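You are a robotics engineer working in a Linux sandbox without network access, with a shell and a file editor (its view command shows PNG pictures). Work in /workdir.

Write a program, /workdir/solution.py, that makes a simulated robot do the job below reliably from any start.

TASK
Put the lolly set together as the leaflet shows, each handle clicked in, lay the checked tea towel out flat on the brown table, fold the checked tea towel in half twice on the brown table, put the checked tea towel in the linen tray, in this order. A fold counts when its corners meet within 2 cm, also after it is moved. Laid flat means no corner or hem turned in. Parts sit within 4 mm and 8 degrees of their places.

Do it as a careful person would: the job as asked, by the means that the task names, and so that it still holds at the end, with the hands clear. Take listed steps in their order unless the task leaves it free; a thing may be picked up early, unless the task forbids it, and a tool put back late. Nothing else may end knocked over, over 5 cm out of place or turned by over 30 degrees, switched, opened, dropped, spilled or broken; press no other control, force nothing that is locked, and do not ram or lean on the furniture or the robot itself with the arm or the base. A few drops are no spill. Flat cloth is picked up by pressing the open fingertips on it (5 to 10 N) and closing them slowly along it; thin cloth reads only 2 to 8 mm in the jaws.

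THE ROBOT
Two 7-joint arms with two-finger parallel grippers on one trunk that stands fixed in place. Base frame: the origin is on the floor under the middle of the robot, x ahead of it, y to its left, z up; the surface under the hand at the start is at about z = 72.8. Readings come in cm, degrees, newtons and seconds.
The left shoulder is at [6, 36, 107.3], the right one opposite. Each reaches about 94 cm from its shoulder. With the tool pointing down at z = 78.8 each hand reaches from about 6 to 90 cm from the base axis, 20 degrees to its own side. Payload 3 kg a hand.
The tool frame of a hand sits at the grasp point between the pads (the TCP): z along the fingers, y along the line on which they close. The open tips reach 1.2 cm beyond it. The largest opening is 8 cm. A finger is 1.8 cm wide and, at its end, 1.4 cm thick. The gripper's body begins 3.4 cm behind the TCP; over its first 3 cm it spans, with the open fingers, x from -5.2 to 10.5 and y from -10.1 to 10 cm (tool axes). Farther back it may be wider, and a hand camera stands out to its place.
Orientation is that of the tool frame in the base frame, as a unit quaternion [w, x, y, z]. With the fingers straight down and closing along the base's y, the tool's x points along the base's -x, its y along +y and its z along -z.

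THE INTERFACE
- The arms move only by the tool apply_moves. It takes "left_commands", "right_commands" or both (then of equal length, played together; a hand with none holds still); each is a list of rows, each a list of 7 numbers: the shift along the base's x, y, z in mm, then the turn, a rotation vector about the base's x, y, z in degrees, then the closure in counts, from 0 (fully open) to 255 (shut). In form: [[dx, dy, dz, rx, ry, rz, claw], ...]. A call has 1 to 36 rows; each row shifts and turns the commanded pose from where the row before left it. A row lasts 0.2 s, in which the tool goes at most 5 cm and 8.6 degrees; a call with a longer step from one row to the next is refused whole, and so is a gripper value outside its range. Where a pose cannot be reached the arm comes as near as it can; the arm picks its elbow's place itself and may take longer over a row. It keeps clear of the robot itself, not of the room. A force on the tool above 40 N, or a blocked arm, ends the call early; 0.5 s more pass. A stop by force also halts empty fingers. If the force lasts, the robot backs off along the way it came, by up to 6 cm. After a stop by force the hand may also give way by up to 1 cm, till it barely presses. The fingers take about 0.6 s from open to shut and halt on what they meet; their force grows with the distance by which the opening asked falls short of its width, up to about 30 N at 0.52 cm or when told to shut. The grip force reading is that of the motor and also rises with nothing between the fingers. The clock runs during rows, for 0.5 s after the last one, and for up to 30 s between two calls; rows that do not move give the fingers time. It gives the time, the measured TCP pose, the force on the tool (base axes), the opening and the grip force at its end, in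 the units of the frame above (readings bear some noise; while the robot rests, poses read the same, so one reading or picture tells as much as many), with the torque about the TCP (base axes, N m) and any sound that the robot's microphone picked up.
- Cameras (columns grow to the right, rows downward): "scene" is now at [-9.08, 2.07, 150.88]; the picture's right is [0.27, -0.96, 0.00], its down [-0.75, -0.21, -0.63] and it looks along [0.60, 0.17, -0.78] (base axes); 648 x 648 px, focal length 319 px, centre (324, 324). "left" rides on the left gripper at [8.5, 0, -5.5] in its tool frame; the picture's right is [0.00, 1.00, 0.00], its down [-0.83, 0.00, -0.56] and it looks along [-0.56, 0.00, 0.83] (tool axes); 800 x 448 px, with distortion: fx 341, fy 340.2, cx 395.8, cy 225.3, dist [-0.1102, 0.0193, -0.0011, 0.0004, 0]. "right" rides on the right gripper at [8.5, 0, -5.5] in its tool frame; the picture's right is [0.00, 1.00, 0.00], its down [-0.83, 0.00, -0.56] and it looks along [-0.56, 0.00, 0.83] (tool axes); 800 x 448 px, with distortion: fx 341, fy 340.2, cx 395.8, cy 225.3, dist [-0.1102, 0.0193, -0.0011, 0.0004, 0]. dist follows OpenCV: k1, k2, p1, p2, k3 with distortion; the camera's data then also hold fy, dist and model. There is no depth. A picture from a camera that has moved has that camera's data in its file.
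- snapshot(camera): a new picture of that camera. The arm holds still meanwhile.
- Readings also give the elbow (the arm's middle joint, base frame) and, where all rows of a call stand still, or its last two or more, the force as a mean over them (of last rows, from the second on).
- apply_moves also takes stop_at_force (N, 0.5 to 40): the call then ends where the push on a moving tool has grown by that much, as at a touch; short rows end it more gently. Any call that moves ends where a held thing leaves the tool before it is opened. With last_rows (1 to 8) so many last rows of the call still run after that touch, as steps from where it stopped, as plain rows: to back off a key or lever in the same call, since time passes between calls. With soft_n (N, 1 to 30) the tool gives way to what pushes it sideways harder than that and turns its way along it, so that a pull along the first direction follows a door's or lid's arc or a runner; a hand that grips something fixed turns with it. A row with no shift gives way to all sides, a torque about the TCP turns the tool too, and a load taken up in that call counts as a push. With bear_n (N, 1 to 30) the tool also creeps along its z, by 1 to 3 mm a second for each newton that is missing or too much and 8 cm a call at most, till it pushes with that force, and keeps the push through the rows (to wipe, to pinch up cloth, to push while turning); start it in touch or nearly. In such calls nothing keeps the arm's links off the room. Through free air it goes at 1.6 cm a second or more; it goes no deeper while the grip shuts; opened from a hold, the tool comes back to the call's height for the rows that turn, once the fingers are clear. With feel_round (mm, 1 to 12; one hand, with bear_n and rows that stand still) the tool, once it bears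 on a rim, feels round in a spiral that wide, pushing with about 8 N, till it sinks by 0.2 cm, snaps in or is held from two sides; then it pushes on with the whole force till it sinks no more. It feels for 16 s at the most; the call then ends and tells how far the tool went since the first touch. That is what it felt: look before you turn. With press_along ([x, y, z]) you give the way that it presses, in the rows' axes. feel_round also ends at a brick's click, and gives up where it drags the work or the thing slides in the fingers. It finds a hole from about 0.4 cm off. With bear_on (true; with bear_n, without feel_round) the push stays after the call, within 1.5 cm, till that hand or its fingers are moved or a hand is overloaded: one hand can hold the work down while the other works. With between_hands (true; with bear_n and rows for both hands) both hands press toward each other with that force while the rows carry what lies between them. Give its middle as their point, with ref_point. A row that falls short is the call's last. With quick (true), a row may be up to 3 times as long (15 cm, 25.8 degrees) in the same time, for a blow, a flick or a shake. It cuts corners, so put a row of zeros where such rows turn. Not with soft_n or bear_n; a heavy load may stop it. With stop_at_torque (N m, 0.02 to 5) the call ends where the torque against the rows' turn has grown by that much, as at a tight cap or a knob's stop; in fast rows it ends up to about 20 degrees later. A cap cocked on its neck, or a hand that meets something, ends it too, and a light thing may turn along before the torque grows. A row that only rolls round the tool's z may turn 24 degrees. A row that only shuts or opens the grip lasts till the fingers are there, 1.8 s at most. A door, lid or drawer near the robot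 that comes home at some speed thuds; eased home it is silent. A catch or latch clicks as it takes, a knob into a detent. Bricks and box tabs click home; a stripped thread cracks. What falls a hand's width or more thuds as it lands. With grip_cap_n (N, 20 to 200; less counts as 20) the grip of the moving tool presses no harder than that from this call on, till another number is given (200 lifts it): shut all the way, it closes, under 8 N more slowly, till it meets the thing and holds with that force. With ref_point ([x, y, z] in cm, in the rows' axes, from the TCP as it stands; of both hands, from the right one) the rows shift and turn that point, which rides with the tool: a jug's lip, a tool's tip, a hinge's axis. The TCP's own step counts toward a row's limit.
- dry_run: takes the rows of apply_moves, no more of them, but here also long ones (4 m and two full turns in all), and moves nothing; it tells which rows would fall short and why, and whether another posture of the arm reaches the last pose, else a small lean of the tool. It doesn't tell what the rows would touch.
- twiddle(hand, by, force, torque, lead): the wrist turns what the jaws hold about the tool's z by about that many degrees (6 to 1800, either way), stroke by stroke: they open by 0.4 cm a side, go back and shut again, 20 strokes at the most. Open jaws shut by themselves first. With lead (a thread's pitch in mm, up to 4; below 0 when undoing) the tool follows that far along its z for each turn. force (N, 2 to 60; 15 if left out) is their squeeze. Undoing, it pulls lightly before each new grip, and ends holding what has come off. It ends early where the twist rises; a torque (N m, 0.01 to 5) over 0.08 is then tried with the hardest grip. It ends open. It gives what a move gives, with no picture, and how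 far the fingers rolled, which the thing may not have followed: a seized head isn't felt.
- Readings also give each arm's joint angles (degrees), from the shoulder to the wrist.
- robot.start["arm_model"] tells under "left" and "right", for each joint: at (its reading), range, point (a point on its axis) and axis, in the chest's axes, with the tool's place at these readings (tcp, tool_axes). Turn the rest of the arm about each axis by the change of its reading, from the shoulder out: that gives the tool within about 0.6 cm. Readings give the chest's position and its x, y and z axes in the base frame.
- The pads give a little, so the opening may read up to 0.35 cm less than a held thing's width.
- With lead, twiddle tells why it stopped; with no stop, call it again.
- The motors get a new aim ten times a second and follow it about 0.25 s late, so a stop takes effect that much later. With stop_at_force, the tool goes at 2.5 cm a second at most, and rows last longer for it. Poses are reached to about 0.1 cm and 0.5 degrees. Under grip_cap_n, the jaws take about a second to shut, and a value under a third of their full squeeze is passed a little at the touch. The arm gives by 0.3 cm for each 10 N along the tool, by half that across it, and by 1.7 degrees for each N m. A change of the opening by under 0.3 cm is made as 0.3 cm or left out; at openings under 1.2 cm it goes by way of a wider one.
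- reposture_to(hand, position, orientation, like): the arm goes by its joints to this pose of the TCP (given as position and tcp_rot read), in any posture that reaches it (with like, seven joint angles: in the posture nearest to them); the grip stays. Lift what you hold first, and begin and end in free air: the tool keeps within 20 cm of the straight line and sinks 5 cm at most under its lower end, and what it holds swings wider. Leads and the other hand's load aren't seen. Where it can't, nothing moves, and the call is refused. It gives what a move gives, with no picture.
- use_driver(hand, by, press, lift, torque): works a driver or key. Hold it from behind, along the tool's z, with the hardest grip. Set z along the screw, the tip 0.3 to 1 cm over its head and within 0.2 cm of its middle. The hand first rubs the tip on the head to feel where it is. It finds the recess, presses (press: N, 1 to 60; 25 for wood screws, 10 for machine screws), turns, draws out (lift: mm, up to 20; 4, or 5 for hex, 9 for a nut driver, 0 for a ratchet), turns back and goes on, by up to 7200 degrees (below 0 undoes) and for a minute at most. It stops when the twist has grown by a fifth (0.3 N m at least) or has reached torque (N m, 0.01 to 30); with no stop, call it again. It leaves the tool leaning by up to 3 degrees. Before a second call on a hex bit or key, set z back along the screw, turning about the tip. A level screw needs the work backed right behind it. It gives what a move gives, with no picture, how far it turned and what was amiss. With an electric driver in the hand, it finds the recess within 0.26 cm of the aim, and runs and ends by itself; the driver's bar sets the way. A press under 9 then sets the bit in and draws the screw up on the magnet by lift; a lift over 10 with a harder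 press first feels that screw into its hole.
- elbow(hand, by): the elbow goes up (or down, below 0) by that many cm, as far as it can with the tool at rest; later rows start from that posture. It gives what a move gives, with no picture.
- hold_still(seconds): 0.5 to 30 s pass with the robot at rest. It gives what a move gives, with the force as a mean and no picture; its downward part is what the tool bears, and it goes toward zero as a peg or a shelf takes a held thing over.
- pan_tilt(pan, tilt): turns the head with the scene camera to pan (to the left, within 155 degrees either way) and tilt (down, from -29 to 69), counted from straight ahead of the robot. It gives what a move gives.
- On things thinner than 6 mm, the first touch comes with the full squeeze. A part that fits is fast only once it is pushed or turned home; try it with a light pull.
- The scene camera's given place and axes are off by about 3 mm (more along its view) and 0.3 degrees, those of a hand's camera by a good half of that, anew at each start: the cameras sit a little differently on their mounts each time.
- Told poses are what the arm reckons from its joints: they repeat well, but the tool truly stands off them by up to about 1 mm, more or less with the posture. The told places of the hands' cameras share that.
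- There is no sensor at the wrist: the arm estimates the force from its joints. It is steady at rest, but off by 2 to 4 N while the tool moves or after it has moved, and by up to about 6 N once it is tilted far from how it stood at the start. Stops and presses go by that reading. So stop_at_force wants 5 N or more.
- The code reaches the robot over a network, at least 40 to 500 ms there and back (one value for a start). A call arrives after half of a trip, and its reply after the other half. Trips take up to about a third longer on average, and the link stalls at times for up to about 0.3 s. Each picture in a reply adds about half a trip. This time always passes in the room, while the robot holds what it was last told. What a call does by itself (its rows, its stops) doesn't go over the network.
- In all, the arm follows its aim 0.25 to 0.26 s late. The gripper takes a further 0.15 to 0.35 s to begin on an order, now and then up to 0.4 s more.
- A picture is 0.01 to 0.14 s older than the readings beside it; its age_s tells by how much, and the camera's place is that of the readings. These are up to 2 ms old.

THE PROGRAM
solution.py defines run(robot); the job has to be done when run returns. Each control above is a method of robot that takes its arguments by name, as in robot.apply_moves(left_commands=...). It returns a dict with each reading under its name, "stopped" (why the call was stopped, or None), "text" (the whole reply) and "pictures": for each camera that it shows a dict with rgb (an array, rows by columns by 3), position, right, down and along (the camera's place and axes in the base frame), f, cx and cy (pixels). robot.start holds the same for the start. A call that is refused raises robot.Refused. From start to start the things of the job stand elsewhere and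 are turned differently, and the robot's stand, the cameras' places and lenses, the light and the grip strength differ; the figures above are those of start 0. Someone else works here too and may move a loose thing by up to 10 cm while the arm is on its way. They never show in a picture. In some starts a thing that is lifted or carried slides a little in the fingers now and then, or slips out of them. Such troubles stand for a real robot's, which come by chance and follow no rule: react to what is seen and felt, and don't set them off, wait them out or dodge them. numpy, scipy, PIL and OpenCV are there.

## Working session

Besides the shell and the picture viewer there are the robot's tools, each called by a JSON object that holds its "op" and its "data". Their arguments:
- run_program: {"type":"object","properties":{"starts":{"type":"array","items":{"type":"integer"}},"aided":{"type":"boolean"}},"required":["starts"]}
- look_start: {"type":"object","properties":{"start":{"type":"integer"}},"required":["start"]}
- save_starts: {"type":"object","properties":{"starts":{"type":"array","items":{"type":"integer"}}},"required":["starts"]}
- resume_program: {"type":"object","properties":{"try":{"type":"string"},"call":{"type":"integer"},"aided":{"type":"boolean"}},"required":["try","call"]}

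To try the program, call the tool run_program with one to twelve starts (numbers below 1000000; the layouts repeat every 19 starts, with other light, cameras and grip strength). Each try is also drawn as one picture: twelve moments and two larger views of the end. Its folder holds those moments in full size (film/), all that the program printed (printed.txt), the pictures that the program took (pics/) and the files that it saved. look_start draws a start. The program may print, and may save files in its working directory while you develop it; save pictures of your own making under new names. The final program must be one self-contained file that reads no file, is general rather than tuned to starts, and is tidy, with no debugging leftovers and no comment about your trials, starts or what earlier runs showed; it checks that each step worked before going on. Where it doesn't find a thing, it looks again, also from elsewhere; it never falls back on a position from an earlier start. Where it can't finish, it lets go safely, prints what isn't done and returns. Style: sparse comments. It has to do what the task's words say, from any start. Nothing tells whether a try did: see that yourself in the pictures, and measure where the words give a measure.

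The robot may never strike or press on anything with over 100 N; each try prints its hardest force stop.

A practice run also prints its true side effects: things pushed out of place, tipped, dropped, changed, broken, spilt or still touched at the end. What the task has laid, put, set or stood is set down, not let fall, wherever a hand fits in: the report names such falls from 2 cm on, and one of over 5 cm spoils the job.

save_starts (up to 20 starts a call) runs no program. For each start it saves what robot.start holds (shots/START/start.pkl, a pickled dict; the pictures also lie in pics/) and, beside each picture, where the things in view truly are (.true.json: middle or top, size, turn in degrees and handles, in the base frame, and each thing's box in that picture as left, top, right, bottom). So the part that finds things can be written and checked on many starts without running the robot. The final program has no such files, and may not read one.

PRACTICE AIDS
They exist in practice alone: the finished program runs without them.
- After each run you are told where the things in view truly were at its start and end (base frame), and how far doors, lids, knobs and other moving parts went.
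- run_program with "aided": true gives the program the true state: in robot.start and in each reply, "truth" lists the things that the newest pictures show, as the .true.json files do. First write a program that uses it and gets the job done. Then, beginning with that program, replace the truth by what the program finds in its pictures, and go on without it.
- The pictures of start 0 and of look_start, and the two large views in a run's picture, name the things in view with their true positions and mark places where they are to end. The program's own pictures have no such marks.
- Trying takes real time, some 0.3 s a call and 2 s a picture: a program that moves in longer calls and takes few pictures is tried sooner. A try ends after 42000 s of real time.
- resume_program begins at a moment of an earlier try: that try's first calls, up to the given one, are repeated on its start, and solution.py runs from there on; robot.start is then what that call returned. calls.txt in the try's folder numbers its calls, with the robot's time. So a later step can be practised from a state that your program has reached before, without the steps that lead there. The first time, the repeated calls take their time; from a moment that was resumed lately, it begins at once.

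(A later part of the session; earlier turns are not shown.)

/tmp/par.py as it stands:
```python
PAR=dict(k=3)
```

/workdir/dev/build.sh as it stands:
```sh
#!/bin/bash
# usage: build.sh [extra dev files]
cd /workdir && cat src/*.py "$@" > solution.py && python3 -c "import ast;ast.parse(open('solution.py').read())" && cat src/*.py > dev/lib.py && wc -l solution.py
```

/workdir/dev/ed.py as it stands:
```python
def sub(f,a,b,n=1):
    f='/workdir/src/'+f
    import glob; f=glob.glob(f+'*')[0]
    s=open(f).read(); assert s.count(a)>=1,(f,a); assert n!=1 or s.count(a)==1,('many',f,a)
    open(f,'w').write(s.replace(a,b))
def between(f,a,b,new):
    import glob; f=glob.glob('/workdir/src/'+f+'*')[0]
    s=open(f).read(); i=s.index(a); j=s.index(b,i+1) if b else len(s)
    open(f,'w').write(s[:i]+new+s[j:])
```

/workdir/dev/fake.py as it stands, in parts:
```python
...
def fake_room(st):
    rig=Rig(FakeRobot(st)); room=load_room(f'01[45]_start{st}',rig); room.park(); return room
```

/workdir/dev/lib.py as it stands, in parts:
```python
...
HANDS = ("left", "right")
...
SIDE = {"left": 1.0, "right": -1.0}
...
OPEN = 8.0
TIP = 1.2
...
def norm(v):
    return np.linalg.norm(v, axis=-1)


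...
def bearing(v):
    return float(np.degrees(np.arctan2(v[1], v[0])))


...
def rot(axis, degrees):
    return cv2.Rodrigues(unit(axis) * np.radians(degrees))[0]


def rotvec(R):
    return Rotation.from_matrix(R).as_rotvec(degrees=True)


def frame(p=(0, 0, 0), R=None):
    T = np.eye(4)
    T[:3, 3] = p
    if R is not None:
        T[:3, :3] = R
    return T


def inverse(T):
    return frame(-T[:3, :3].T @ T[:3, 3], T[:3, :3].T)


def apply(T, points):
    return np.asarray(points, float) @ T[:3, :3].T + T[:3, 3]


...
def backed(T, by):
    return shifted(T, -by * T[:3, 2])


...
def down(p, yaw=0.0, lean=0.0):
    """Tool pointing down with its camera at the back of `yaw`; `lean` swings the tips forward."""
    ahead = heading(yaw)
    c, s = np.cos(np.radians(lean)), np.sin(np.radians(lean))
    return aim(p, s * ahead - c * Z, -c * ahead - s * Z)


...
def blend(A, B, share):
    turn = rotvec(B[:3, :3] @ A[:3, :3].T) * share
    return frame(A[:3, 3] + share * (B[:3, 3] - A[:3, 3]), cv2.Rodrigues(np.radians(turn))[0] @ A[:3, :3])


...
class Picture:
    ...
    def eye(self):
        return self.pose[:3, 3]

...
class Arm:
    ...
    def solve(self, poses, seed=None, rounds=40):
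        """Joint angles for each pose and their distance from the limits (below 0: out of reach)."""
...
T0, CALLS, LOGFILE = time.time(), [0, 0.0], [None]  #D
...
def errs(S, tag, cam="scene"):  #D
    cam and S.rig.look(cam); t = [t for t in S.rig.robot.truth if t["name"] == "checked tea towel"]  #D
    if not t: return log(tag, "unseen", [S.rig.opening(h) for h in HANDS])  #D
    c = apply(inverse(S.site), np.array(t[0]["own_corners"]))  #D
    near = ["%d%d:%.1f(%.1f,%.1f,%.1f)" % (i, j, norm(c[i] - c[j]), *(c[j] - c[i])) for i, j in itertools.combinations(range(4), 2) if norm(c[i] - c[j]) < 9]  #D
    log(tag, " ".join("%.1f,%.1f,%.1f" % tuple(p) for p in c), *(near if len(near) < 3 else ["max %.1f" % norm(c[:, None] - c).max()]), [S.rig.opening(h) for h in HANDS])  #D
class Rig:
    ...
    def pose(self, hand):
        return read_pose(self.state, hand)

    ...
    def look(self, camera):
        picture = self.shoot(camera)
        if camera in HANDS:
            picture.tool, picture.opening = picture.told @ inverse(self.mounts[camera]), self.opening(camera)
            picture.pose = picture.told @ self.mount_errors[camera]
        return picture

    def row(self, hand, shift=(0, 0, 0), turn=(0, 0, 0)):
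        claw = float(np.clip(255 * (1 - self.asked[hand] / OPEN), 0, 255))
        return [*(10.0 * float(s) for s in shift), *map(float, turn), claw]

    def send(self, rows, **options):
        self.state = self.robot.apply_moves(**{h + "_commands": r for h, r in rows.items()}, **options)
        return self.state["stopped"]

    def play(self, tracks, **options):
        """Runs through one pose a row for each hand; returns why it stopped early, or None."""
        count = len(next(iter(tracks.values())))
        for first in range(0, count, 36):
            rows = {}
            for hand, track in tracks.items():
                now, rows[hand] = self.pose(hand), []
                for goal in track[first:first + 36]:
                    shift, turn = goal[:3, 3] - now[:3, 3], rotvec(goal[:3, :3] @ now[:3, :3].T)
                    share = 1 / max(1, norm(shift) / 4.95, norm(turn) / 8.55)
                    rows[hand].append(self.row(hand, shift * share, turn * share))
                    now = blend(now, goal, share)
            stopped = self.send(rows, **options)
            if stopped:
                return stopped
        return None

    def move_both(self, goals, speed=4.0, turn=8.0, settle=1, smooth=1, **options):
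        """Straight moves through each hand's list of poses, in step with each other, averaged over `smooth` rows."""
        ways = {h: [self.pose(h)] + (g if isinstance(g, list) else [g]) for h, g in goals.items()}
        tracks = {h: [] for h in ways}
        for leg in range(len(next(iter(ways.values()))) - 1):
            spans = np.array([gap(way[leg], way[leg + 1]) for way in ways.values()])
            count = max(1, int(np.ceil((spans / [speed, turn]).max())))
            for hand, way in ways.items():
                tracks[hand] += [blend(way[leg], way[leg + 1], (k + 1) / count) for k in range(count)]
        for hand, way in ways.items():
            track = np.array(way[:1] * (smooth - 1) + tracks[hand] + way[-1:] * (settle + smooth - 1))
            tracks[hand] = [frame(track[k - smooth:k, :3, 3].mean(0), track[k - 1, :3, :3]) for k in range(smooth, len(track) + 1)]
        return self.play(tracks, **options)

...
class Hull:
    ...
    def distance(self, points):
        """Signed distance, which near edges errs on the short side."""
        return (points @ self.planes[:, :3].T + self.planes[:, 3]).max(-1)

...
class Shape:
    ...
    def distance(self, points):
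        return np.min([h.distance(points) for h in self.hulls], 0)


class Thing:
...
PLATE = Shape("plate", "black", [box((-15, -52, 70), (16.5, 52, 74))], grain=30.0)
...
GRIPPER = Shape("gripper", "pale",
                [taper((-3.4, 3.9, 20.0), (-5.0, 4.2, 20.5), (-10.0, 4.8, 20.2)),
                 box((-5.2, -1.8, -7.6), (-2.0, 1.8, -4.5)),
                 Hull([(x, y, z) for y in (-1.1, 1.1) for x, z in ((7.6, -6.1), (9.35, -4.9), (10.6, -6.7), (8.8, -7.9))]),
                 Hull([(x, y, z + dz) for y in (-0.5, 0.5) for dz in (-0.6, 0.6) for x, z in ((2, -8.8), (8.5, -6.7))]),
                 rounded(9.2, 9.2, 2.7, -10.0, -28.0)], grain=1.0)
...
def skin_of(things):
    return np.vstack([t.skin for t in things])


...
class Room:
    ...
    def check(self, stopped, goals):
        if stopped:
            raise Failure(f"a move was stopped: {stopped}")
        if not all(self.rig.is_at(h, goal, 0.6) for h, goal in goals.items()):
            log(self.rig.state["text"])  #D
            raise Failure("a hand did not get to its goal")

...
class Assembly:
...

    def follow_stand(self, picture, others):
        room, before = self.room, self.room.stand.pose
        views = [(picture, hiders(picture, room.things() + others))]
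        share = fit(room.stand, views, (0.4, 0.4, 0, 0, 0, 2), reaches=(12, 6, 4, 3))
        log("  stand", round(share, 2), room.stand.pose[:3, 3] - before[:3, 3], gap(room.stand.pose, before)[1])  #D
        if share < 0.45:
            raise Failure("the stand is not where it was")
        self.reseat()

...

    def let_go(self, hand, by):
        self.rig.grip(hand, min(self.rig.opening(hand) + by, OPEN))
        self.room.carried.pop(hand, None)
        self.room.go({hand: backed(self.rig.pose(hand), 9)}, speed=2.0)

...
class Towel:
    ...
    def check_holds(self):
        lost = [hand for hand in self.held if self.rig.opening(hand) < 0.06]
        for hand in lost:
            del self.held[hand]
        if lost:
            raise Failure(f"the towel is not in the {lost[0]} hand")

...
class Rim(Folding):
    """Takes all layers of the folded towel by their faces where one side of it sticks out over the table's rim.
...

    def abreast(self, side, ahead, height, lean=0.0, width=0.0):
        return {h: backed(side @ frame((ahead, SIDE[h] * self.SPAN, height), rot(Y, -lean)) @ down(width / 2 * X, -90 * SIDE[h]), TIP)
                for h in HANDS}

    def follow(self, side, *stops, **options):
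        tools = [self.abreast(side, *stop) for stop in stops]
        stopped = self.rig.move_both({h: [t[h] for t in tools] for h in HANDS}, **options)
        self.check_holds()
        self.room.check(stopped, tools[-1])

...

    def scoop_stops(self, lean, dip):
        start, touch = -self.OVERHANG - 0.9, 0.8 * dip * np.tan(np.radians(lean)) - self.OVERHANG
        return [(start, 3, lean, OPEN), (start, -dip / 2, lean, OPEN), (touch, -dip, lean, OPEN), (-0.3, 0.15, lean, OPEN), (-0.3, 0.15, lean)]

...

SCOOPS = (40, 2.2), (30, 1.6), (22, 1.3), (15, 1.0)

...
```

```bash
cd /workdir; cat src/32_towel.py; cd dev; cat bx.sh xu.py x25b.py x26.py
```

```text
# ---------------------------------------------------------------- handling the towel

class Stance:
    """How a hand stands on the towel to pinch up a ridge."""

    def __init__(self, cost, tool, joints, turn):
        self.cost, self.tool, self.joints, self.turn = cost, tool, joints, turn


class Towel:
    """Moves of the hands on the towel, about a clear site on the table.

    A grip is a spot, the way that the pinched ridge runs from it and the opening of the jaws.
    """

    ROLL_ROOM = 80

    def __init__(self, room):
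        self.room, self.rig = room, room.rig
        self.site = room.towel_site()[0]
        self.edge = -(inverse(room.table.pose) @ self.site)[0, 3]
        self.centre = float(np.clip(-self.site[1, 3], -8, 8))
        self.held = {}

    def at(self, ahead, left, height=0.0):
        return apply(self.site, [ahead, left, height])

    def way(self, ahead, left):
        return self.site[:3, :3] @ unit([ahead, left, 0])

    def tips(self, hand):
        return backed(self.rig.pose(hand), -TIP)[:3, 3]

    def overview(self):
        self.room.park()
        for turn in (0, 25, -25):
            self.rig.turn_head(bearing(self.at(9, 0)) + turn, 50)
            picture = self.rig.look("scene")
            self.room.heap = find_heap(picture, self.room.table)
            with contextlib.suppress(Failure):
                return Outline(self.room, picture)
        raise Failure("the towel is not on the table")

    def close_view(self, hand, target, inward, distance, height=0.2):
        stances = self.stances(hand, target + 2 * inward, inward, 6.0)
        yaw = bearing(inward) + (stances[0].turn if stances else 0)
        pictures = self.room.look_at(hand, target + 0.2 * distance * heading(yaw), distance, [yaw], lean=-18)
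        if not pictures:
            raise Failure(f"the {hand} camera cannot be brought over the towel")
        return Outline(self.room, pictures[0], height)

    def stances(self, hand, spot, ridge, width):
        room, arm, options = self.room, self.rig.arms[hand], list(itertools.product((0, 180), (0, 12, -12, 24, -24, 35, -35)))
        tools = [backed(down(spot, bearing(ridge) + turn, lean), TIP) for turn, lean in options]
        tools = [shifted(tool, (room.z - fingers(tool, width)[0].lowest) * Z) for tool in tools]
        joints, slack = arm.solve(tools)
        slack = np.minimum(slack, arm.solve([shifted(tool, 6 * Z) for tool in tools], joints)[1])
        points, found = room.obstacles(), []
        for (turn, lean), tool, q, spare in zip(options, tools, joints, slack):
            if spare > 4:
                parts = hand_parts(tool, width)
                free = min(clearance(parts, points), room.arm_room(hand, q, points), parts[-1].lowest - room.z - 1)
                cost = abs(lean) / 40 + turn / 900 + max(20 - spare, 0) / 20 + max(self.ROLL_ROOM - arm.roll_room(q), 0) / 50
                found.append(Stance(cost + tightness(free, 1.0), tool, q, turn))
        return sorted((s for s in found if s.cost < np.inf), key=lambda s: s.cost)

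    def together(self, choices):
        """The cost of the stances, one for each hand, that go together best, and those stances."""
        best = np.inf, None
        for stances in itertools.product(*choices.values()):
            cost, plan = sum(s.cost for s in stances), dict(zip(choices, stances))
            if cost < best[0]:
                cost += tightness(self.room.room_between({h: plan[h].joints if h in plan else self.rig.joints(h) for h in HANDS}), 4.0)
                best = min(best, (cost, plan), key=lambda b: b[0])
        return best

    def pinch_plan(self, grips):
        return self.together({hand: self.stances(hand, *grip) for hand, grip in grips.items()})

    def pinch(self, grips):
        room, rig, (_, plan) = self.room, self.rig, self.pinch_plan(grips)
        if plan is None:
            raise Failure("the hands cannot get at the towel")
        rig.asked.update({hand: grip[2] for hand, grip in grips.items()})
        room.travel({h: shifted(s.tool, 5 * Z) for h, s in plan.items()}, {h: s.joints for h, s in plan.items()})
        rig.move_both({h: shifted(s.tool, 1.3 * Z) for h, s in plan.items()}, speed=0.5, settle=0, stop_at_force=7)
        for hand, stance in plan.items():
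            rig.probe(hand, shifted(stance.tool, -0.6 * Z), 0.16, 6)
        touched = np.array([rig.place(h)[2] - s.tool[2, 3] for h, s in plan.items()])  #D
        rows = {hand: [] for hand in plan}
        for share, hand in itertools.product([1, 1, *np.linspace(1, 0, int(2 * max(rig.asked[h] for h in plan)) + 2), 0, 0], plan):
            rig.asked[hand] = share * grips[hand][2]
            rows[hand].append(rig.row(hand))
        if rig.send(rows, bear_n=5, press_along=[0, 0, -1]):
            log("   SPIKE", rig.state["stopped"][:80])  #D
            rig.grip(plan, 0.0)
        rig.move_both({hand: shifted(rig.pose(hand), 0.8 * Z) for hand in plan})
        log("pinch", *plan, "w", np.array([g[2] for g in grips.values()]), "touch", touched, "lean", [(round(angle_between(s.tool[:3, 2], -Z)), s.turn) for s in plan.values()], [rig.opening(h) for h in plan])  #D
        self.held.update({hand: stance.turn for hand, stance in plan.items()})
        self.check_holds()

    def check_holds(self):
        lost = [hand for hand in self.held if self.rig.opening(hand) < 0.06]
        for hand in lost:
            del self.held[hand]
        if lost:
            raise Failure(f"the towel is not in the {lost[0]} hand")

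    def holds(self, hand, point, ridge, last):
        """Stances that bring the fingertips to a point, those first in which the tool leans and turns least."""
        room, arm, wished = self.room, self.rig.arms[hand], down(point, bearing(ridge) + last.turn)
        hinge = np.cross(point - arm.shoulder, Z)
        turns = np.array(list(itertools.product((0, 12, 25, 40, 55, 70, -15, -30, -45), (0, 25, -25, 55, -55, 95, -95, 140, -140))))
        tools = [backed(frame(point, rot(hinge, tilt) @ rot(Z, spin) @ wished[:3, :3]), TIP) for tilt, spin in turns]
        tools = [shifted(t, max(0.0, point[2] - min(f.lowest for f in fingers(t, 1.0))) * Z) for t in tools]
        joints, slack = arm.solve(tools, last.joints)
        costs = np.abs(turns) @ [1, 1.2] + 2 * np.maximum(16 - slack, 0) + np.maximum(np.abs(joints - last.joints).max(1) - 110, 0)
        points = room.obstacles()
        for k in np.argsort(costs):
            parts = hand_parts(tools[k], 1.0)
            if slack[k] > 3 and min(clearance(parts, points), room.arm_room(hand, joints[k], points), parts[-1].lowest - room.z) > 0.3:
                yield Stance(costs[k] / 40, tools[k], joints[k], last.turn)

    def track(self, ways, plan):
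        """Costs and stances along ways, whose stops are points for the fingertips with the way that the pinched ridge is to run."""
        for stops in zip(*ways.values()):
            cost, plan = self.together({h: itertools.islice(self.holds(h, *stop, plan[h]), 9) for h, stop in zip(ways, stops)})
            if plan is None:
                raise Failure("the arms cannot take the towel where it should go")
            yield cost, plan

    def carry(self, ways, speed=3.0, smooth=6, **options):
        track = list(self.track(ways, {h: Stance(0, self.rig.pose(h), self.rig.joints(h), self.held[h]) for h in ways}))
        goals = {hand: [plan[hand].tool for _, plan in track] for hand in ways}
        stopped = self.rig.move_both(goals, speed=speed, smooth=smooth, **options)
        self.check_holds()
        if not (stopped and options):
            self.room.check(stopped, {})
            self.room.go({hand: poses[-1] for hand, poses in goals.items() if not self.rig.is_at(hand, poses[-1])})

    def release(self, hands, width=6.0):
        hands = list(hands)
        self.rig.grip(hands, width, wait=3)
        for hand in hands:
            self.held.pop(hand, None)
        self.room.go({hand: shifted(backed(self.rig.pose(hand), 2), 4 * Z) for hand in hands}, speed=1.5)

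    def put_down(self):
        """Lowers onto the table whatever the hands still hold of the towel."""
        for ahead in (4, 0, 8):
            with contextlib.suppress(Failure):
                self.check_holds()
                if self.held:
                    lefts = {h: -8 + 9 * SIDE[h] * (len(self.held) - 1) for h in self.held}
                    self.room.park(set(HANDS) - set(self.held))
                    self.carry({h: [(self.at(ahead, left, height), self.way(0, -SIDE[h]))
                                    for height in (max(self.tips(h)[2] - self.room.z, 38), 4)] for h, left in lefts.items()}, speed=2.0)
                break
        self.release(self.held) if self.held else None

    def middle_grips(self, corners, width, depth):
        """Both ways to give the hands the middles of two opposite sides."""
        ends = (corners[::2] + corners[1::2]) / 2
        line = unit(ends[1] - ends[0])
        grips = [(ends[0] + depth * line, line, width), (ends[1] - depth * line, -line, width)]
        return [dict(zip(HANDS, order)) for order in (grips, grips[::-1])]

    def measure(self, corners, height=0.2):
        """Looks closely at the corners, two with each hand; returns where they are and how much each lacks of its tip."""
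        self.room.park()
        grips = min(self.middle_grips(corners, 6.0, 0.0), key=lambda g: self.pinch_plan(g)[0])
        inwards = unit(unit(np.roll(corners, 1, 0) - corners) + unit(np.roll(corners, -1, 0) - corners))
        found, lacks = corners.copy(), np.zeros(4)
        for hand, (middle, line, _) in grips.items():
            self.room.park([OTHER[hand]])
            outline = self.close_view(hand, middle, line, 0.55 * norm(corners[0] - corners[1]), height)
            for k in np.argsort(norm(corners - middle))[:2]:
                found[k] = outline.square(outline.corner_like(corners[k], inwards[k], 6.0).tip, inwards[k])
                lacks[k] = -outline.reach(found[k], inwards[k])
        true(self, f"measured {' '.join('%.1f,%.1f' % tuple(p[:2]) for p in apply(inverse(self.site), found))} sides {sides_of(found)} lacks {lacks} |")  #D
        return found, lacks


class Spreading(Towel):
    """Lets gravity find the corners, then lays the towel down by one long edge."""

    def spread(self):
        """Returns the corners of the towel once it lies flat."""
        relays = 0
        for _ in range(12):
            outline = self.overview()
            pose, length, width, dents = outline.sheet()
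            corners, share = apply(pose, np.sign(CORNERS) * [width / 2, length / 2, 0]), outline.area / (LONG * SHORT)
            true(self, f"SHEET {share:.2f} {length:.1f} {width:.1f} corners {dents[:, 0]} hems {dents[:, 4:-4].max(1)} at {apply(inverse(self.site), pose[:3, 3])[:2]} {gap(pose, self.site)[1]:.0f} |", None)  #D
            try:
                across = gap(pose, self.site)[1] < 35
                if across and share > 0.9 and dents[:, 0].max() < 2.8 and dents[:, 4:-4].max() < 1.8:
                    self.smooth(corners)
                    corners, lacks = self.measure(corners)
                    if lacks.max() < 0.8 and np.abs(sides_of(corners) - [LONG, SHORT] * 2).max() < 1.3:
                        return corners
                    dents[:, 0] = lacks
                if across and share > 0.65 and length > LONG - 8 and relays < 3:
                    relays += 1
                    for hand, corner in zip(HANDS, corners[::-1]):
                        self.take_corner(hand, corner, self.way(1, -SIDE[hand]), 9.0)
                else:
                    relays = 0
                    self.unfold(outline)
                self.lay_out()
            except Failure as trouble:
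                true(self, f"TROUBLE {trouble}")  #D
                self.put_down()
        raise Failure("the towel does not come to lie flat")

    def take_corner(self, hand, tip, inward, within):
        for depth in (1.6, 2.0, 2.6):
            outline = self.close_view(hand, tip, inward, 18 + within)
            corner = outline.corner_like(tip, inward, within)
            true(self, f"corner {hand} {apply(inverse(self.site), corner.tip)[:2]} {bearing(corner.inward):.0f} angle {corner.angle:.0f} off {norm(corner.tip - tip):.1f} |", None)  #D
            spot, width = outline.span(corner, depth)
            others = set(self.held)
            try:
                return self.pinch({hand: (spot, corner.inward, min(width + 1.2, OPEN))})
            except Failure:
                if set(self.held) != others:
                    raise
                tip, inward = corner.tip, corner.inward
                self.room.go({hand: self.room.raised(self.rig.pose(hand), 7)})
        raise Failure(f"the {hand} hand gets no hold of the towel")

    def unfold(self, outline):
        hand = self.take_any(outline)
        for _ in range(7):
            length = self.take_lowest(hand)
            hand = OTHER[hand]
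            if length > DIAGONAL - 8 and self.stretch() > DIAGONAL - 7:
                hand = self.show_flaps()
                self.release([hand])
                self.take_corner(hand, self.at(self.edge + 5, self.centre / 2 + 10.5 * SIDE[hand]), self.way(1, 0), 9.0)
                return
        raise Failure("the towel does not come open")

    def take_any(self, outline):
        plans = [(self.pinch_plan({hand: (c.tip + 2 * c.inward, c.inward, OPEN)})[0] + abs(c.angle - 80) / 60, hand, c)
                 for c in outline.corners(150) for hand in HANDS]
        for _, hand, corner in sorted(plans, key=lambda plan: plan[0])[:3]:
            with contextlib.suppress(Failure):
                self.room.park([OTHER[hand]])
                self.take_corner(hand, corner.tip, corner.inward, 7.0)
                return hand
        raise Failure("no corner of the towel can be taken")

    def take_lowest(self, hand):
        """Hangs the towel from one hand, trails its lowest corner on the table and takes that with the other.

        Returns how long the towel hung down.
        """
        other, side = OTHER[hand], SIDE[hand]
        inward = self.way(0, -side)
        if other in self.held:
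            self.carry({h: [(self.at(0, self.centre + 14 * SIDE[h], 20 if h == hand else 10), self.way(0, -SIDE[h]))] for h in HANDS})
            self.release([other])
        self.room.park([other])
        feet = [self.at(0, self.centre + side * left) for left in range(-14, 12, 2)]
        foot = next((f for f in feet if self.rig.arms[hand].span(f) < 80), feet[-1])
        self.carry({hand: [(at_height(self.rig.place(hand), self.room.z + 36), inward), (foot + (DIAGONAL + 3) * Z, inward)]})
        length = self.hanging_length(hand)
        true(self, f"hang {length:.1f} |", None)  #D
        self.carry({hand: [(foot - way * inward + max(length + height, 14) * Z, inward)
                           for way, height in ((0, 1), (28, -13), (42, -24))]}, speed=2.2)
        rim = Outline(self.room, self.rig.look("scene")).points
        self.take_corner(other, rim[np.argmax(rim @ inward)], -inward, 8.0)
        return length

    def hanging_length(self, hand):
        picture, top = self.rig.look("scene"), self.rig.place(hand)
        try:
            rim = Outline(self.room, picture).points
        except Failure:
            return DIAGONAL / 2
        heights = picture.on_plane(picture.project(rim), top, unit(at_height(top - picture.eye, 0)))[:, 2]
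        return float(np.clip(top[2] - TIP - heights.min(), DIAGONAL / 2, DIAGONAL - 1))

    def diagonal(self, *stops):
        return {h: [(self.at(ahead, self.centre / 2 + SIDE[h] * half, height), self.way(0, -SIDE[h])) for ahead, half, height in stops]
                for h in HANDS}

    def stretch(self):
        """Pulls the towel taut between the hands; returns their distance."""
        self.carry(self.diagonal((0, 19, 28), (13, 21, 37)))
        self.carry(self.diagonal((13, DIAGONAL / 2 - 2.5, 35)), stop_at_force=9)
        log("stretch", norm(self.tips("left") - self.tips("right")), self.rig.force("left"), self.rig.force("right"), bool(self.rig.state["stopped"]))  #D
        return norm(self.tips("left") - self.tips("right"))

    def show_flaps(self):
        """Draws the free corners of the diagonally held towel over the table's rim; returns the hand next to the upper one."""
        self.carry(self.diagonal((self.edge - 6, 27.5, 35)), speed=2.0)
        self.rig.rest(1.5)
        self.carry(self.diagonal((self.edge - 6, 27.5, 20)), speed=2.0, smooth=2)
        self.carry(self.diagonal((self.edge + 25, 27, 13), (self.edge + 31, 25.5, 7)), speed=2.0, smooth=3)
        outline = Outline(self.room, self.rig.look("scene"))
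        slant = wrap(outline.weave(self.at(self.edge + 21, self.centre / 2), 5) - bearing(self.way(1, 0)), 90)
        true(self, f"flaps {slant:.0f} |", None)  #D
        return "right" if slant < 0 else "left"

    def long_edge(self, *stops):
        return {h: [(self.at(ahead, SIDE[h] * (LONG / 2 - slack), height), self.way(1, -SIDE[h])) for ahead, slack, height in stops]
                for h in HANDS}

    def lay_out(self):
        """Hangs the towel from its long edge and draws it onto the site from behind."""
        self.carry(self.long_edge((-3, 6, 25), (18, 4, SHORT + 3)))
        slack, end = self.tauten(), max(self.edge + 3, -2 - SHORT / 2)
        self.carry(self.long_edge((22, slack, SHORT + 0.5)), smooth=2)
        self.rig.rest(1.0)
        true(self, "sheet |")  #D
        self.carry(self.long_edge((14, slack, SHORT - 5), (end + 5, slack, 5), (end, slack + 0.3, 0.6)), speed=3.0, smooth=3)
        true(self, "laid |", "right")  #D
        self.release(HANDS)

    def tauten(self):
        """Draws the held long edge straight without stretching it; returns how far each hand is to stay inside its end."""
        rig, across, pull = self.rig, self.way(0, 1), 0.0
        for _ in range(int((LONG - 2.4 - norm(self.tips("left") - self.tips("right"))) / 0.8)):
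            rig.move_both({h: shifted(rig.pose(h), 0.4 * SIDE[h] * across) for h in HANDS}, settle=2)
            pull = (rig.force("right") - rig.force("left")) @ across / 2
            if pull > 4.5:
                break
        log("   taut", norm(self.tips("left") - self.tips("right")), pull)  #D
        return (LONG - norm(self.tips("left") - self.tips("right"))) / 2 + max(pull - 1.5, 0) / 8

    def smooth(self, corners):
        """Presses the creases that pinches leave out of the corners."""
        room, rig = self.room, self.rig
        for hand, tip in zip(HANDS + HANDS[::-1], corners):
            inward = self.way(*-np.sign(apply(inverse(self.site), tip))[:2])
            _, plan = self.pinch_plan({hand: (tip + 2 * inward, inward, 4.0)})
            for depth, rig.asked[hand] in ((2.0, 3.6), (0.0, 1.3)) * bool(plan):
                tool = shifted(plan[hand].tool, depth * inward)
                room.travel({hand: shifted(tool, 4 * Z)}, {hand: plan[hand].joints})
                rig.move(hand, shifted(tool, 1.5 * Z), speed=0.5, settle=0)
                rig.probe(hand, shifted(tool, -0.4 * Z), 0.2, 7)
                rig.move(hand, shifted(tool, 4 * Z), speed=1.5)


#!/bin/bash
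# bx.sh xfile "params"
cd /workdir/dev; echo "PAR=dict($2)" > /tmp/par.py; ./build.sh /tmp/ctx.py /tmp/par.py dev/xt.py dev/$1.py >/dev/null
def half_corners(S):
    c=true(S,'start'); a,b=(c[0]+c[3])/2,(c[1]+c[2])/2; n=np.cross(Z,unit(b-a)); o=Outline(S.room,S.rig.look('scene'))
    n*=np.sign((o.points.mean(0)-a)@n); return a,b,n
def edge(p,n,d,e=1.0): return (p+(d-e)/2*n,n,d+e,90,(d+e)/2*n)
def raw(S,place,half,*stops,**k):
    g={h:[backed(place@frame([a,SIDE[h]*(half+1.5*np.sin(np.radians(phi))*(S.held[h]%180>0)),z],rot(X,-SIDE[h]*phi*(S.held[h]%180>0)))@down(0*Z,-90*SIDE[h]+S.held[h]),TIP) for a,z,phi in stops] for h in HANDS}
    st=S.rig.move_both(g,**k)
    if st or not all(S.rig.is_at(h,g[h][-1]) for h in g): log('SHORT',extra(S.rig)[:200])
def experiment(room,rig):
    global SCOOPS; SCOOPS=SCOOPS[PAR.get('k',0):]
    locate_tray(room); S=Rim(room); a,b,n=half_corners(S)
    S.feel(); S.site=S.rim; rig.turn_head(10,58)
    side=S.fold_again(S.side_of([b,b+25.8*n])); room.park(); errs(S,'FOLD2')
    S.lay_in(side,S.rim); room.park(); errs(S,'END')
def run(robot):
    import traceback
    robot = Spy(robot); room = Room(Rig(robot)); rig=room.rig
    try:
        room.go({h: shifted(room.rig.pose(h), [-4, 0, 10]) for h in HANDS}); room.park(); room.calibrate_cameras(); room.find_furniture(); Assembly(room).survey()
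        S=Rim(room); S.feel(); rig.grip(HANDS,8.,wait=2); plate=Thing(PLATE,np.eye(4))
        for lean in (20,23,26,30,35,40,45):
            rig.move_both(S.abreast(S.rim,-.4,4,lean,8),speed=1); g=S.abreast(S.rim,-.4,-min(2.4,8*np.sin(np.radians(lean))-.6),lean,8)
            st=rig.move_both(g,speed=.3,stop_at_force=8)
            log(lean,[round(gap(rig.pose(h),g[h])[0],2) for h in g],'goal',[round(plate.distance(Thing(GRIPPER,g[h]).skin).min(),2) for h in g],'now',[round(plate.distance(Thing(GRIPPER,rig.pose(h)).skin).min(),2) for h in g],extra(rig)[:250])
            if max(gap(rig.pose(h),g[h])[0] for h in g)>1.5: break
        rig.look('left'); rig.look('right'); rig.turn_head(0,65); rig.look('scene')
    except Exception: log(traceback.format_exc()[-600:]); print('EXC')
```

```bash
cd /workdir/dev; cat m19.py; cat par.sh; cat xt.py; cat ll.sh last.sh; cat m15.py; cat fake.py
```

```text
from fake import *
lib.LOGFILE[0]=open('/dev/null','w')
for st in map(int,sys.argv[1:]):
    if st not in (0,5,9,11,12,16): continue
    room=fake_room(st); room.loose=[]; rig=room.rig; T=room.table.pose@frame(-1.8*X); y0=apply(inverse(T),[15,0,0])[1]
    print(st)
    for a,z in ((-4,0),(0,20),(-5,38),(-5,30),(27,15),(20,15),(10,6),(4,1)):
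        row=[]
        for lean in (0,20,45):
            sl=[];J={}
            for h in HANDS:
                tool=backed(T@frame([a,y0+SIDE[h]*10.5,z],rot(Y,-lean)@down([0,0,0],-90*SIDE[h])[:3,:3]),TIP)
                q,s=rig.arms[h].solve(tool); sl.append(s[0]); J[h]=q[0]
            row.append(f'{max(min(sl),-9):.0f}<{room.room_between(J):.0f}>')
        print((a,z),*row,end='|')
    print(J)
#!/bin/bash
export OMP_NUM_THREADS=1; cd /workdir/dev
timeout 550 python3 $1 0 1 2 3 4 5 6 7 8 9 > /tmp/o1 2>&1 &
timeout 550 python3 $1 10 11 12 13 14 15 16 17 18 > /tmp/o2 2>&1; wait; cat /tmp/o1 /tmp/o2 | cut -c1-260

def show(rig,tag,hs=HANDS):
    for h in ([hs] if isinstance(hs,str) else hs): log(tag,h,rig.place(h),rig.force(h),rig.opening(h),rig.state[h+'_finger_force'])
    if extra(rig): log('     ',extra(rig))
def run(robot):
    import traceback
    LIMIT[0]=PAR.get("limit",900); room=restore(robot)
    try: experiment(room,room.rig)
    except Exception as e: log(*[l.strip()[:150] for l in traceback.format_exc().splitlines() if "File" in l or not l.startswith(" ")][-4:]); print('EXC',repr(e)[:80])
#!/bin/bash
# ll.sh n [pattern]: logs of the last n tries
cd /workdir; date +%T; for r in $(ls runs | tail -$1); do echo "== $r"; grep -E "${2:-.}" runs/$r/log.txt | grep -v "stops so far" | cut -c1-${3:-200}; done
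#!/bin/bash
# last.sh n cols size [box]: the last n hand pictures of the latest try
cd /workdir/dev; r=$(ls ../runs | tail -1); python3 z.py $2 $3 $r:$(ls ../runs/$r/pics | grep -E "(${5:-left|right}).png" | cut -d_ -f1 | sort -n | tail -$1 | paste -sd,):${4:-100,0,600,448}
from fake import *
lib.LOGFILE[0]=open('/dev/null','w')
lib.tell=lib.true=lib.errs=lambda *a:None
class O:
    def __init__(s,*a): pass
    def corner_like(s,tip,inward,w): return Corner(tip,inward,90)
    def span(s,c,d): return c.tip+d*c.inward,5
    def square(s,t,i): return t
    def reach(s,t,i): return 0
lib.Outline=O
def pr(s,h,g,*a): s.move(h,g); return False
Rig.probe=pr
lib.locate_tray=lambda room:room.park()
for st in map(int,sys.argv[1:]):
    t0=time.time()
    room=fake_room(st); room.loose=[]; rig=room.rig; rig.robot.floor={h:.2 for h in HANDS}
    if room.towel_site()[1]<2: room.stand=None
    room.tray=Thing(TRAY_WALLS,room.tray.pose); home=room.tray.pose
    S=Folding(room); out=[]
    lib.log=lambda *a: setattr(lib,'LAST',a) or out.append(' '.join(str(np.round(x,1) if not isinstance(x,(str,list)) else x) for x in a)) if a[0] in('berth','PARK escape') or a[0]=='fold options' and min(a[1],default=9e9)>1e9 else None
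    pinch=S.pinch; carry=S.carry
    rb=lambda:room.room_between({x:rig.joints(x) for x in HANDS})
    ln=lambda:'/'.join(f'{angle_between(rig.pose(h)[:3,2],-Z):.0f}' for h in HANDS)
    def p2(g):
        pinch(g); out.append(f'P{[S.held[h] for h in HANDS]}{ln()}<{rb():.0f}>')
    def c2(*a,**k):
        carry(*a,**k); out.append((ln() if ln()!='0/0' else '')+(f'<{rb():.0f}>' if rb()<4 else '.'))
    S.pinch=p2; S.carry=c2
    try:
        c,_=Spreading(room).measure(apply(S.site,CORNERS))
        c=S.check_half(S.fold_once(c)); b=S.berth(c); room.park(); slide_tray(room,b@frame(R=rot(Z,90)))
        S.fold_again(S.check_half(c)); S.lay_in(b); room.park(); slide_tray(room,home)
    except Failure as e:
        import traceback; out.append('FAIL '+str(e)[:20]+str([f.name for f in traceback.extract_tb(e.__traceback__)][1:])+str([rig.place(h).round() for h in HANDS])+str(lib.LAST))
    print(st,S.site[:2,3].round(),' '.join(out),round(time.time()-t0),flush=True)
from tools import *
import lib
class FakeRobot:
    class Refused(Exception): pass
    def __init__(s,st):
        s.start=pickle.load(open(f'/workdir/shots/{st}/start.pkl','rb')); s.arms={h:Arm(s.start,h) for h in HANDS}
        s.q={h:np.array(s.start[h+'_joint angles']) for h in HANDS}; s.T={h:read_pose(s.start,h) for h in HANDS}; s.w={h:8 for h in HANDS}; s.t=0; s.floor={h:0 for h in HANDS}; s.rep=0
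    def snapshot(s,camera): return s.start
    def reply(s):
        r=dict(stopped=None,text='',clock=s.t); lib.CALLS[1]=s.t
        for h in HANDS:
            x,y,z,w=Rotation.from_matrix(s.T[h][:3,:3]).as_quat()
            r.update({h+'_position':s.T[h][:3,3],h+'_tcp_rot':[w,x,y,z],h+'_gripper_width':max(s.w[h],s.floor[h]),h+'_wrist_force':[0,0,0],h+'_finger_force':20,h+'_joint angles':s.q[h]})
        return r
    def apply_moves(s,**k):
        for h in HANDS:
            for r in k.get(h+'_commands',[]):
                n=len(k[h+'_commands'])
                s.T[h]=frame(s.T[h][:3,3]+np.array(r[:3])/10,cv2.Rodrigues(np.radians(r[3:6]))[0]@s.T[h][:3,:3]); s.w[h]=8*(1-r[6]/255)
                q,sl=s.arms[h].solve(s.T[h],s.q[h],rounds=8); s.q[h]=q[0]
        s.t+=.2*n+.8; return s.reply()
    def reposture_to(s,hand,position,orientation,like):
        s.q[hand]=np.array(like); s.t+=3; s.rep+=1; return s.reply()
    def hold_still(s,seconds): return s.reply()
def fake_room(st):
    rig=Rig(FakeRobot(st)); room=load_room(f'01[45]_start{st}',rig); room.park(); return room
```

```bash
cd /workdir/dev; ./build.sh; cat > m20.py <<'E'
from fake import *
lib.LOGFILE[0]=open('/dev/null','w')
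for st in map(int,sys.argv[1:]):
    room=fake_room(st); S=Rim(room); R=S.rim
    loc=lambda t: None if t is None else np.round(apply(inverse(R),t.pose[:3,3])[:2]).astype(int).tolist()
    print(st,'rim',R[:3,3].round(1),'yaw',round(bearing(R[:3,0])),'site',apply(inverse(R),S.site[:3,3])[:2].round(),'tray',loc(room.tray),round(bearing(room.tray.pose[:3,0])),'stand',loc(room.stand),'block',loc(room.block),'leaf',loc(room.leaflet))
a=room.rig.arms['left']; print(a.low,a.high,a.points)
E
./par.sh m20.py
```

```text
2670 solution.py
0 rim [35.3  4.  72.7] yaw 11 site [22. 18.] tray [29, 57] 18 stand [16, -17] block [31, -25] leaf [49, -22]
1 rim [39.8 -3.9 73. ] yaw -9 site [26. 15.] tray [24, 54] 9 stand [20, -25] block [33, -30] leaf [59, -22]
2 rim [34.4  0.3 73.1] yaw 1 site [28.  2.] tray [24, 46] -26 stand [20, -35] block [35, -36] leaf [61, -34]
3 rim [35.4  3.8 72.3] yaw 10 site [27. 13.] tray [27, 48] -6 stand [20, -36] block [34, -37] leaf [57, -31]
4 rim [32.9 -3.8 72.2] yaw -12 site [28. 19.] tray [27, 48] 0 stand [30, -5] block [34, -28] leaf [58, -26]
5 rim [29.  -2.8 72.6] yaw -11 site [24. 19.] tray [31, 53] -28 stand [36, -10] block [34, -31] leaf [60, -26]
6 rim [32.9  3.8 73.5] yaw 12 site [23. 23.] tray [25, 61] 36 stand [19, -28] block [34, -24] leaf [61, -18]
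7 rim [40.3 -4.3 72.9] yaw -10 site [28.  2.] tray [25, 39] -8 stand [19, -52] block [33, -43] leaf [58, -33]
8 rim [32.9 -0.2 72.2] yaw -1 site [25.  5.] tray [26, 40] -4 stand [24, -27] block [35, -42] leaf [51, -37]
9 rim [25.  -0.1 72. ] yaw -1 site [26.  4.] tray [33, 39] -6 stand [23, -50] block [34, -43] leaf [57, -32]
[-164.  -99. -164.    6. -164.  -33. -209.] [164.  99. 164. 174. 164. 179. 119.] [[  5.99  36.01 107.31]
 [  5.99  36.01 107.31]
 [  4.59  36.79 138.87]
 [ 11.36  32.09 139.29]
 [ 40.74  11.87 122.84]
 [ 40.74  11.87 122.84]
 [ 47.99   6.89 112.14]]
10 rim [38.1  6.2 73. ] yaw 15 site [28. 19.] tray [31, 62] 30 stand [31, -39] block [28, -17] leaf [62, -22]
11 rim [32.9  4.3 73.9] yaw 13 site [23. 15.] tray [31, 49] -13 stand [19, -33] block [33, -32] leaf [51, -31]
12 rim [42.7 -5.9 73.1] yaw -12 site [23.  7.] tray [24, 43] -31 stand [19, -40] block [34, -40] leaf [58, -32]
13 rim [39.4  2.6 73. ] yaw 6 site [27. 21.] tray [28, 56] -5 stand [19, -29] block [33, -29] leaf [55, -24]
14 rim [39.8 -4.9 72.7] yaw -11 site [24.  6.] tray [28, 37] -21 stand [23, -20] block [33, -43] leaf [56, -43]
15 rim [39.2 -5.5 72.7] yaw -13 site [26. 14.] tray [24, 48] 2 stand [20, -25] block [34, -31] leaf [58, -27]
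16 rim [36.7 -5.5 72. ] yaw -14 site [21. 18.] tray [27, 55] -5 stand [24, -13] block [35, -21] leaf [59, -11]
17 rim [37.4  3.2 72.9] yaw 8 site [27. 16.] tray [26, 55] 20 stand [22, -23] block [33, -25] leaf [54, -19]
18 rim [38.8 -4.4 73.2] yaw -10 site [28.  2.] tray [23, 31] -5 stand [21, -23] block [30, -46] leaf [57, -40]
[-164.  -99. -164.    6. -164.  -33. -209.] [164.  99. 164. 174. 164. 179. 119.] [[  6.    36.   107.3 ]
 [  6.    36.   107.3 ]
 [ 13.41  32.16 137.78]
 [ 20.02  27.73 135.61]
 [ 50.28   7.27 121.16]
 [ 50.28   7.27 121.16]
 [ 57.52   2.29 110.45]]
```

```bash
cd /workdir/dev; grep -v "stops so far" ../runs/078*/log.txt | cut -c1-220; grep -v "stops so far" ../runs/079*/log.txt | cut -c1-220; cat ed.py
```

```text
[6 1135s 7r] tray shares [0.   0.93]
[6 1135s 7r] tray [48.9  42.19 73.14] -83.69 [(None, -174.0)]
[7 1135s 9r] start 13.4,22.5,0.2 -19.2,8.5,0.1 -19.6,7.7,0.2 13.3,21.9,-0.0 0.52 tcp
[8 1135s 10r] {'over': 2.2}
[12 1149s 18r] felt True [ 0.05 11.89 -1.19] [-0.5 -3.   1.8]
[14 1154s 21r] felt True [  0.23 -12.03  -1.19] [-3.6 -0.2  1.3]
[23 1177s 69r] slid None [0.15 0.15] [0.1  0.51]
[25 1178s 73r] at rim 33.7,13.4,0.2 -1.9,13.2,-0.0 -2.5,12.5,-0.2 33.3,12.9,-0.0 03:0.6(-0.4,-0.5,-0.2) 12:0.9(-0.6,-0.6,-0.2) [0.0, 0.0]
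[30 1186s 80r] under 33.7,13.4,0.2 -1.9,13.2,-0.0 -2.5,12.5,-0.2 33.3,12.9,-0.0 03:0.6(-0.4,-0.5,-0.2) 12:0.9(-0.6,-0.6,-0.2) [6.99, 6.99]
[32 1188s 86r] ramp 33.7,13.4,0.2 -1.5,13.0,1.5 -2.0,12.4,1.9 33.3,12.9,-0.0 03:0.6(-0.4,-0.5,-0.2) 12:0.9(-0.5,-0.7,0.4) [6.99, 6.99]
[34 1192s 98r] shut 32.8,13.5,0.1 -1.8,12.8,2.3 -2.2,12.2,2.3 32.6,12.9,-0.0 03:0.6(-0.2,-0.6,-0.1) 12:0.7(-0.4,-0.6,0.0) [0.34, 0.42]
[38 1202s 134r] up -4.8,13.2,2.0 -4.8,13.0,37.5 -5.2,12.5,38.0 -5.1,12.6,2.1 03:0.6(-0.3,-0.6,0.1) 12:0.8(-0.4,-0.6,0.5) [0.29, 0.29]
[41 1209s 160r] far 4.2,13.7,0.1 25.8,13.0,17.6 25.4,12.4,17.8 4.1,13.1,0.3 03:0.6(-0.2,-0.6,0.2) 12:0.7(-0.4,-0.6,0.2) [0.29, 0.29]
[43 1214s 177r] back 4.2,13.7,0.1 8.8,13.0,8.1 8.4,12.4,8.1 4.1,13.1,0.3 max 9.2 [0.29, 0.29]
[46 1216s 187r] down 4.2,13.7,0.1 7.0,12.9,5.0 6.7,12.3,5.0 4.1,13.1,0.3 max 5.7 [0.29, 0.29]
[48 1218s 196r] down 4.2,13.7,0.1 4.4,13.0,3.3 4.1,12.4,3.3 4.1,13.1,0.3 max 3.5 [0.29, 0.29]
[51 1224s 212r] released 0.7,13.7,-0.0 -0.2,13.0,0.6 -0.5,12.6,0.6 0.5,13.2,0.1 max 1.7 [1.17, 1.17]
[6 1135s 7r] tray shares [0.   0.94]
[6 1135s 7r] tray [48.91 42.14 73.14] -83.69 [(None, -174.0)]
[7 1135s 8r] start 13.4,22.5,0.2 -19.2,8.5,0.1 -19.6,7.7,0.2 13.3,21.9,-0.0 0.52 tcp
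[16 1156s 20r] felt 0.05 0.22 [39.4   2.56 73.14]
[27 1181s 74r] at rim 33.5,13.4,0.2 -2.0,13.2,-0.1 -2.6,12.6,-0.4 33.2,13.0,-0.0 03:0.6(-0.3,-0.5,-0.2) 12:1.0(-0.7,-0.6,-0.3) [0.0, 0.0]
[30 1186s 80r] under 15 33.5,13.4,0.2 -1.8,13.2,-0.3 -2.3,12.7,-0.4 33.2,13.0,-0.0 03:0.6(-0.3,-0.5,-0.2) 12:0.8(-0.6,-0.5,-0.1) [8.01, 8.01]
[32 1189s 87r] ramp 33.5,13.4,0.2 0.2,12.9,0.1 -0.1,12.5,0.2 33.2,13.0,-0.0 03:0.6(-0.3,-0.5,-0.2) 12:0.5(-0.3,-0.4,0.1) [8.01, 8.01]
[34 1193s 100r] shut 31.3,13.5,0.1 -1.2,12.8,0.6 -0.8,12.3,-0.1 31.3,13.0,-0.0 03:0.5(0.0,-0.5,-0.1) 12:1.0(0.4,-0.6,-0.7) [0.81, 0.68]
[42 1214s 180r] below [  5.55  14.6    4.59 -11.41] | 6.3,14.6,-0.0 10.2,12.9,6.8 9.5,12.3,5.6 5.6,13.8,0.3 max 8.0 [0.29, 0.39]
[45 1217s 191r] below [  5.62  14.85   4.65 -11.26] | 6.3,14.6,-0.0 10.4,14.4,3.5 9.8,13.8,2.3 5.7,13.8,0.3 max 5.7 [0.29, 0.39]
[47 1220s 200r] down 5.6,14.7,-0.0 7.9,14.7,2.0 7.3,14.0,0.8 4.8,13.8,0.4 max 3.6 [0.29, 0.39]
[50 1225s 217r] let go 5.6,14.7,-0.0 4.0,14.5,-0.0 6.0,14.3,0.3 4.8,13.8,0.3 max 2.0 [1.59, 1.61]
[55 1234s 223r] FOLD2 5.6,14.7,-0.0 4.0,14.5,-0.0 6.0,14.3,0.3 4.8,13.8,0.3 max 2.0 [1.59, 1.61]
[64 1256s 279r] at rim -2.0,12.8,-1.0 -3.0,12.7,-1.4 -1.6,12.5,-0.1 -2.6,12.0,-1.1 max 1.9 [0.0, 0.0]
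[67 1261s 291r] under 15 -1.8,12.8,-1.3 -2.2,12.9,-1.5 -1.6,12.5,-0.2 -2.1,11.9,-1.6 max 1.6 [8.01, 8.01]
[69 1264s 301r] ramp -1.1,12.9,-0.9 -0.6,13.0,0.1 0.3,12.6,0.4 -1.4,11.9,-0.8 max 2.2 [8.01, 8.01]
[71 1267s 320r] shut -2.0,12.7,-1.3 -1.4,12.8,-0.1 -0.8,12.6,-0.0 -2.5,11.8,-0.6 max 2.0 [1.48, 0.0]
[72 1267s 321r] File "solution.py", line 2562, in lay_in File "solution.py", line 2515, in scoop File "solution.py", line 2013, in check_holds <run_path>.Failure: the towel is not in the right hand
def sub(f,a,b,n=1):
    f='/workdir/src/'+f
    import glob; f=glob.glob(f+'*')[0]
    s=open(f).read(); assert s.count(a)>=1,(f,a); assert n!=1 or s.count(a)==1,('many',f,a)
    open(f,'w').write(s.replace(a,b))
def between(f,a,b,new):
    import glob; f=glob.glob('/workdir/src/'+f+'*')[0]
    s=open(f).read(); i=s.index(a); j=s.index(b,i+1) if b else len(s)
    open(f,'w').write(s[:i]+new+s[j:])
```

```bash
cd /workdir/dev; cat > e.py <<'E'
from ed import *
between('35','    def abreast','    def follow','''    def abreast(self, side, ahead, height, lean=0.0, width=0.0, span=SPAN):
        return {h: backed(side @ frame((ahead, SIDE[h] * span, height), rot(Y, -lean)) @ down(width / 2 * X, -90 * SIDE[h]), TIP)
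                for h in HANDS}

''')
between('35','    def scoop_stops','    def let_go','''    def slack(self, side, *stops):
        """How far the arms stay from their limits at the stops; below 0 also where a hand comes near the robot's own plate."""
        tools = [self.abreast(side, *stop) for stop in stops]
        if Thing(PLATE, np.eye(4)).distance(skin_of(Thing(GRIPPER, t[h]) for t in tools for h in HANDS)).min() < 0.45:
            return -1.0
        return min(self.rig.arms[h].solve([t[h] for t in tools])[1].min() for h in HANDS)

    def scoop(self):
        """Slips the near fingers under the overhang from the sides, lifts it with the backs of their pads and shuts the jaws on it."""
        rig = self.rig
        lean, dip = next((s for s in SCOOPS if self.slack(self.rim, (-0.45, -s[1], s[0], OPEN, 15.5), (-0.45, 3, s[0], OPEN, 15.5),
                                                         (-0.45, -s[1], s[0], OPEN)) > 4), SCOOPS[-1])
        last = next((angle for angle in (lean, lean - 6) if self.slack(self.rim, (-0.3, 0.4, angle)) > 4), 15)
        last = PAR.get("last", last)  #D
        rig.asked.update(left=OPEN, right=OPEN)
        self.follow(self.rim, (-0.45, 5, lean / 2, OPEN, 13), (-0.45, 3, lean, OPEN, 15.5), speed=1.5, turn=5.0)
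        self.follow(self.rim, (-0.45, -dip, lean, OPEN, 15.5), speed=0.6, settle=2)
        self.follow(self.rim, (-0.45, -dip, lean, OPEN), speed=0.6, settle=2)
        errs(self, f"under {lean} {last}", "left"); rig.look("right")  #D
        self.follow(self.rim, (-0.3, 0.4, lean, OPEN), speed=0.3)
        errs(self, "ramp", "left"); rig.look("right")  #D
        stops = np.linspace((-0.3, 0.4, lean, OPEN), (-0.3, 0.4, last, 0), 13)
        tools = [self.abreast(self.rim, *stop) for stop in [*stops, stops[-1]]]
        self.room.check(rig.play({h: [t[h] for t in tools] for h in HANDS}, [*stops[1:, 3], 0, 0]), tools[-1])
        self.held = dict.fromkeys(HANDS, 0)
        errs(self, "shut", "left"); rig.look("right")  #D
        self.check_holds()

''')
sub('35','SCOOPS = (40, 2.2), (30, 1.6), (22, 1.3), (15, 1.0)','SCOOPS = (40, 3.0), (35, 2.7), (30, 2.4), (26, 2.1), (22, 2.0)')
between('05','    def play','    def move_both','''    def play(self, tracks, widths=None, **options):
        """Runs through one pose a row for each hand, and one opening if given; returns why it stopped early, or None."""
        count = len(next(iter(tracks.values())))
        for first in range(0, count, 36):
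            rows = {}
            for hand, track in tracks.items():
                now, rows[hand] = self.pose(hand), []
                for k, goal in enumerate(track[first:first + 36], first):
                    shift, turn = goal[:3, 3] - now[:3, 3], rotvec(goal[:3, :3] @ now[:3, :3].T)
                    share = 1 / max(1, norm(shift) / 4.95, norm(turn) / 8.55)
                    self.asked[hand] = widths[k] if widths else self.asked[hand]
                    rows[hand].append(self.row(hand, shift * share, turn * share))
                    now = blend(now, goal, share)
            stopped = self.send(rows, **options)
            if stopped:
                return stopped
        return None

''')
E
python3 e.py; cat xu.py x25b.py > x25.py; ./bx.sh x25 "k=1"
```

```text
(no output)
```

{"op": "resume_program", "data": {"try": "074_start13", "call": 512, "aided": true}}

```text
start 13: the program ran to its end; ended at 1186 s after 29 calls; force stops 0; side effects: none; picture: runs/081_start13/film.png
truly, at the start (base frame, cm): lolly stand middle [63.2, -24.7, 75.1], turned -84.0 degrees; filling funnel middle [46.2, -9.8, 75.7], turned -95.0 degrees; lolly mould middle [55.9, -9.8, 76.6], turned -90.0 degrees; lolly mould middle [51.9, -18.6, 76.6], turned -96.0 degrees; lolly mould middle [50.9, -37.4, 76.6], turned -78.0 degrees; lolly handle middle [54.1, 0.1, 74.6], turned 65.0 degrees; lolly handle middle [62.6, -42.0, 74.6], turned 114.0 degrees; lolly handle middle [68.7, -7.9, 74.6], turned 146.0 degrees; checked tea towel middle [65.1, 17.1, 75.1], its own corners [[56.9, 12.7, 73.1], [64.3, 4.2, 74.3], [75.3, 28.1, 73.1], [60.7, 28.8, 73.2]], 25% lying open; brown table top [74.2, 15.3, 73.0], turned -84.0 degrees; tray top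 [60.6, 60.0, 73.6], turned -95.0 degrees; drying block middle [75.0, -23.3, 74.5], turned -84.0 degrees; lolly set leaflet middle [95.6, -16.6, 86.2], turned -72.0 degrees
truly, at the end (base frame, cm): checked tea towel middle [54.9, 4.9, 73.1], its own corners [[71.3, 19.6, 73.3], [36.1, 15.4, 73.0], [35.5, 14.7, 72.7], [71.1, 19.0, 73.1]], 52% lying open; brown table top [74.2, 15.3, 73.0], turned -84.0 degrees; linen tray middle [49.1, 41.6, 74.7], turned -174.0 degrees; drying block middle [74.9, -23.9, 74.5], turned -84.0 degrees
EXC Failure('a hand did not get to its goal')
```

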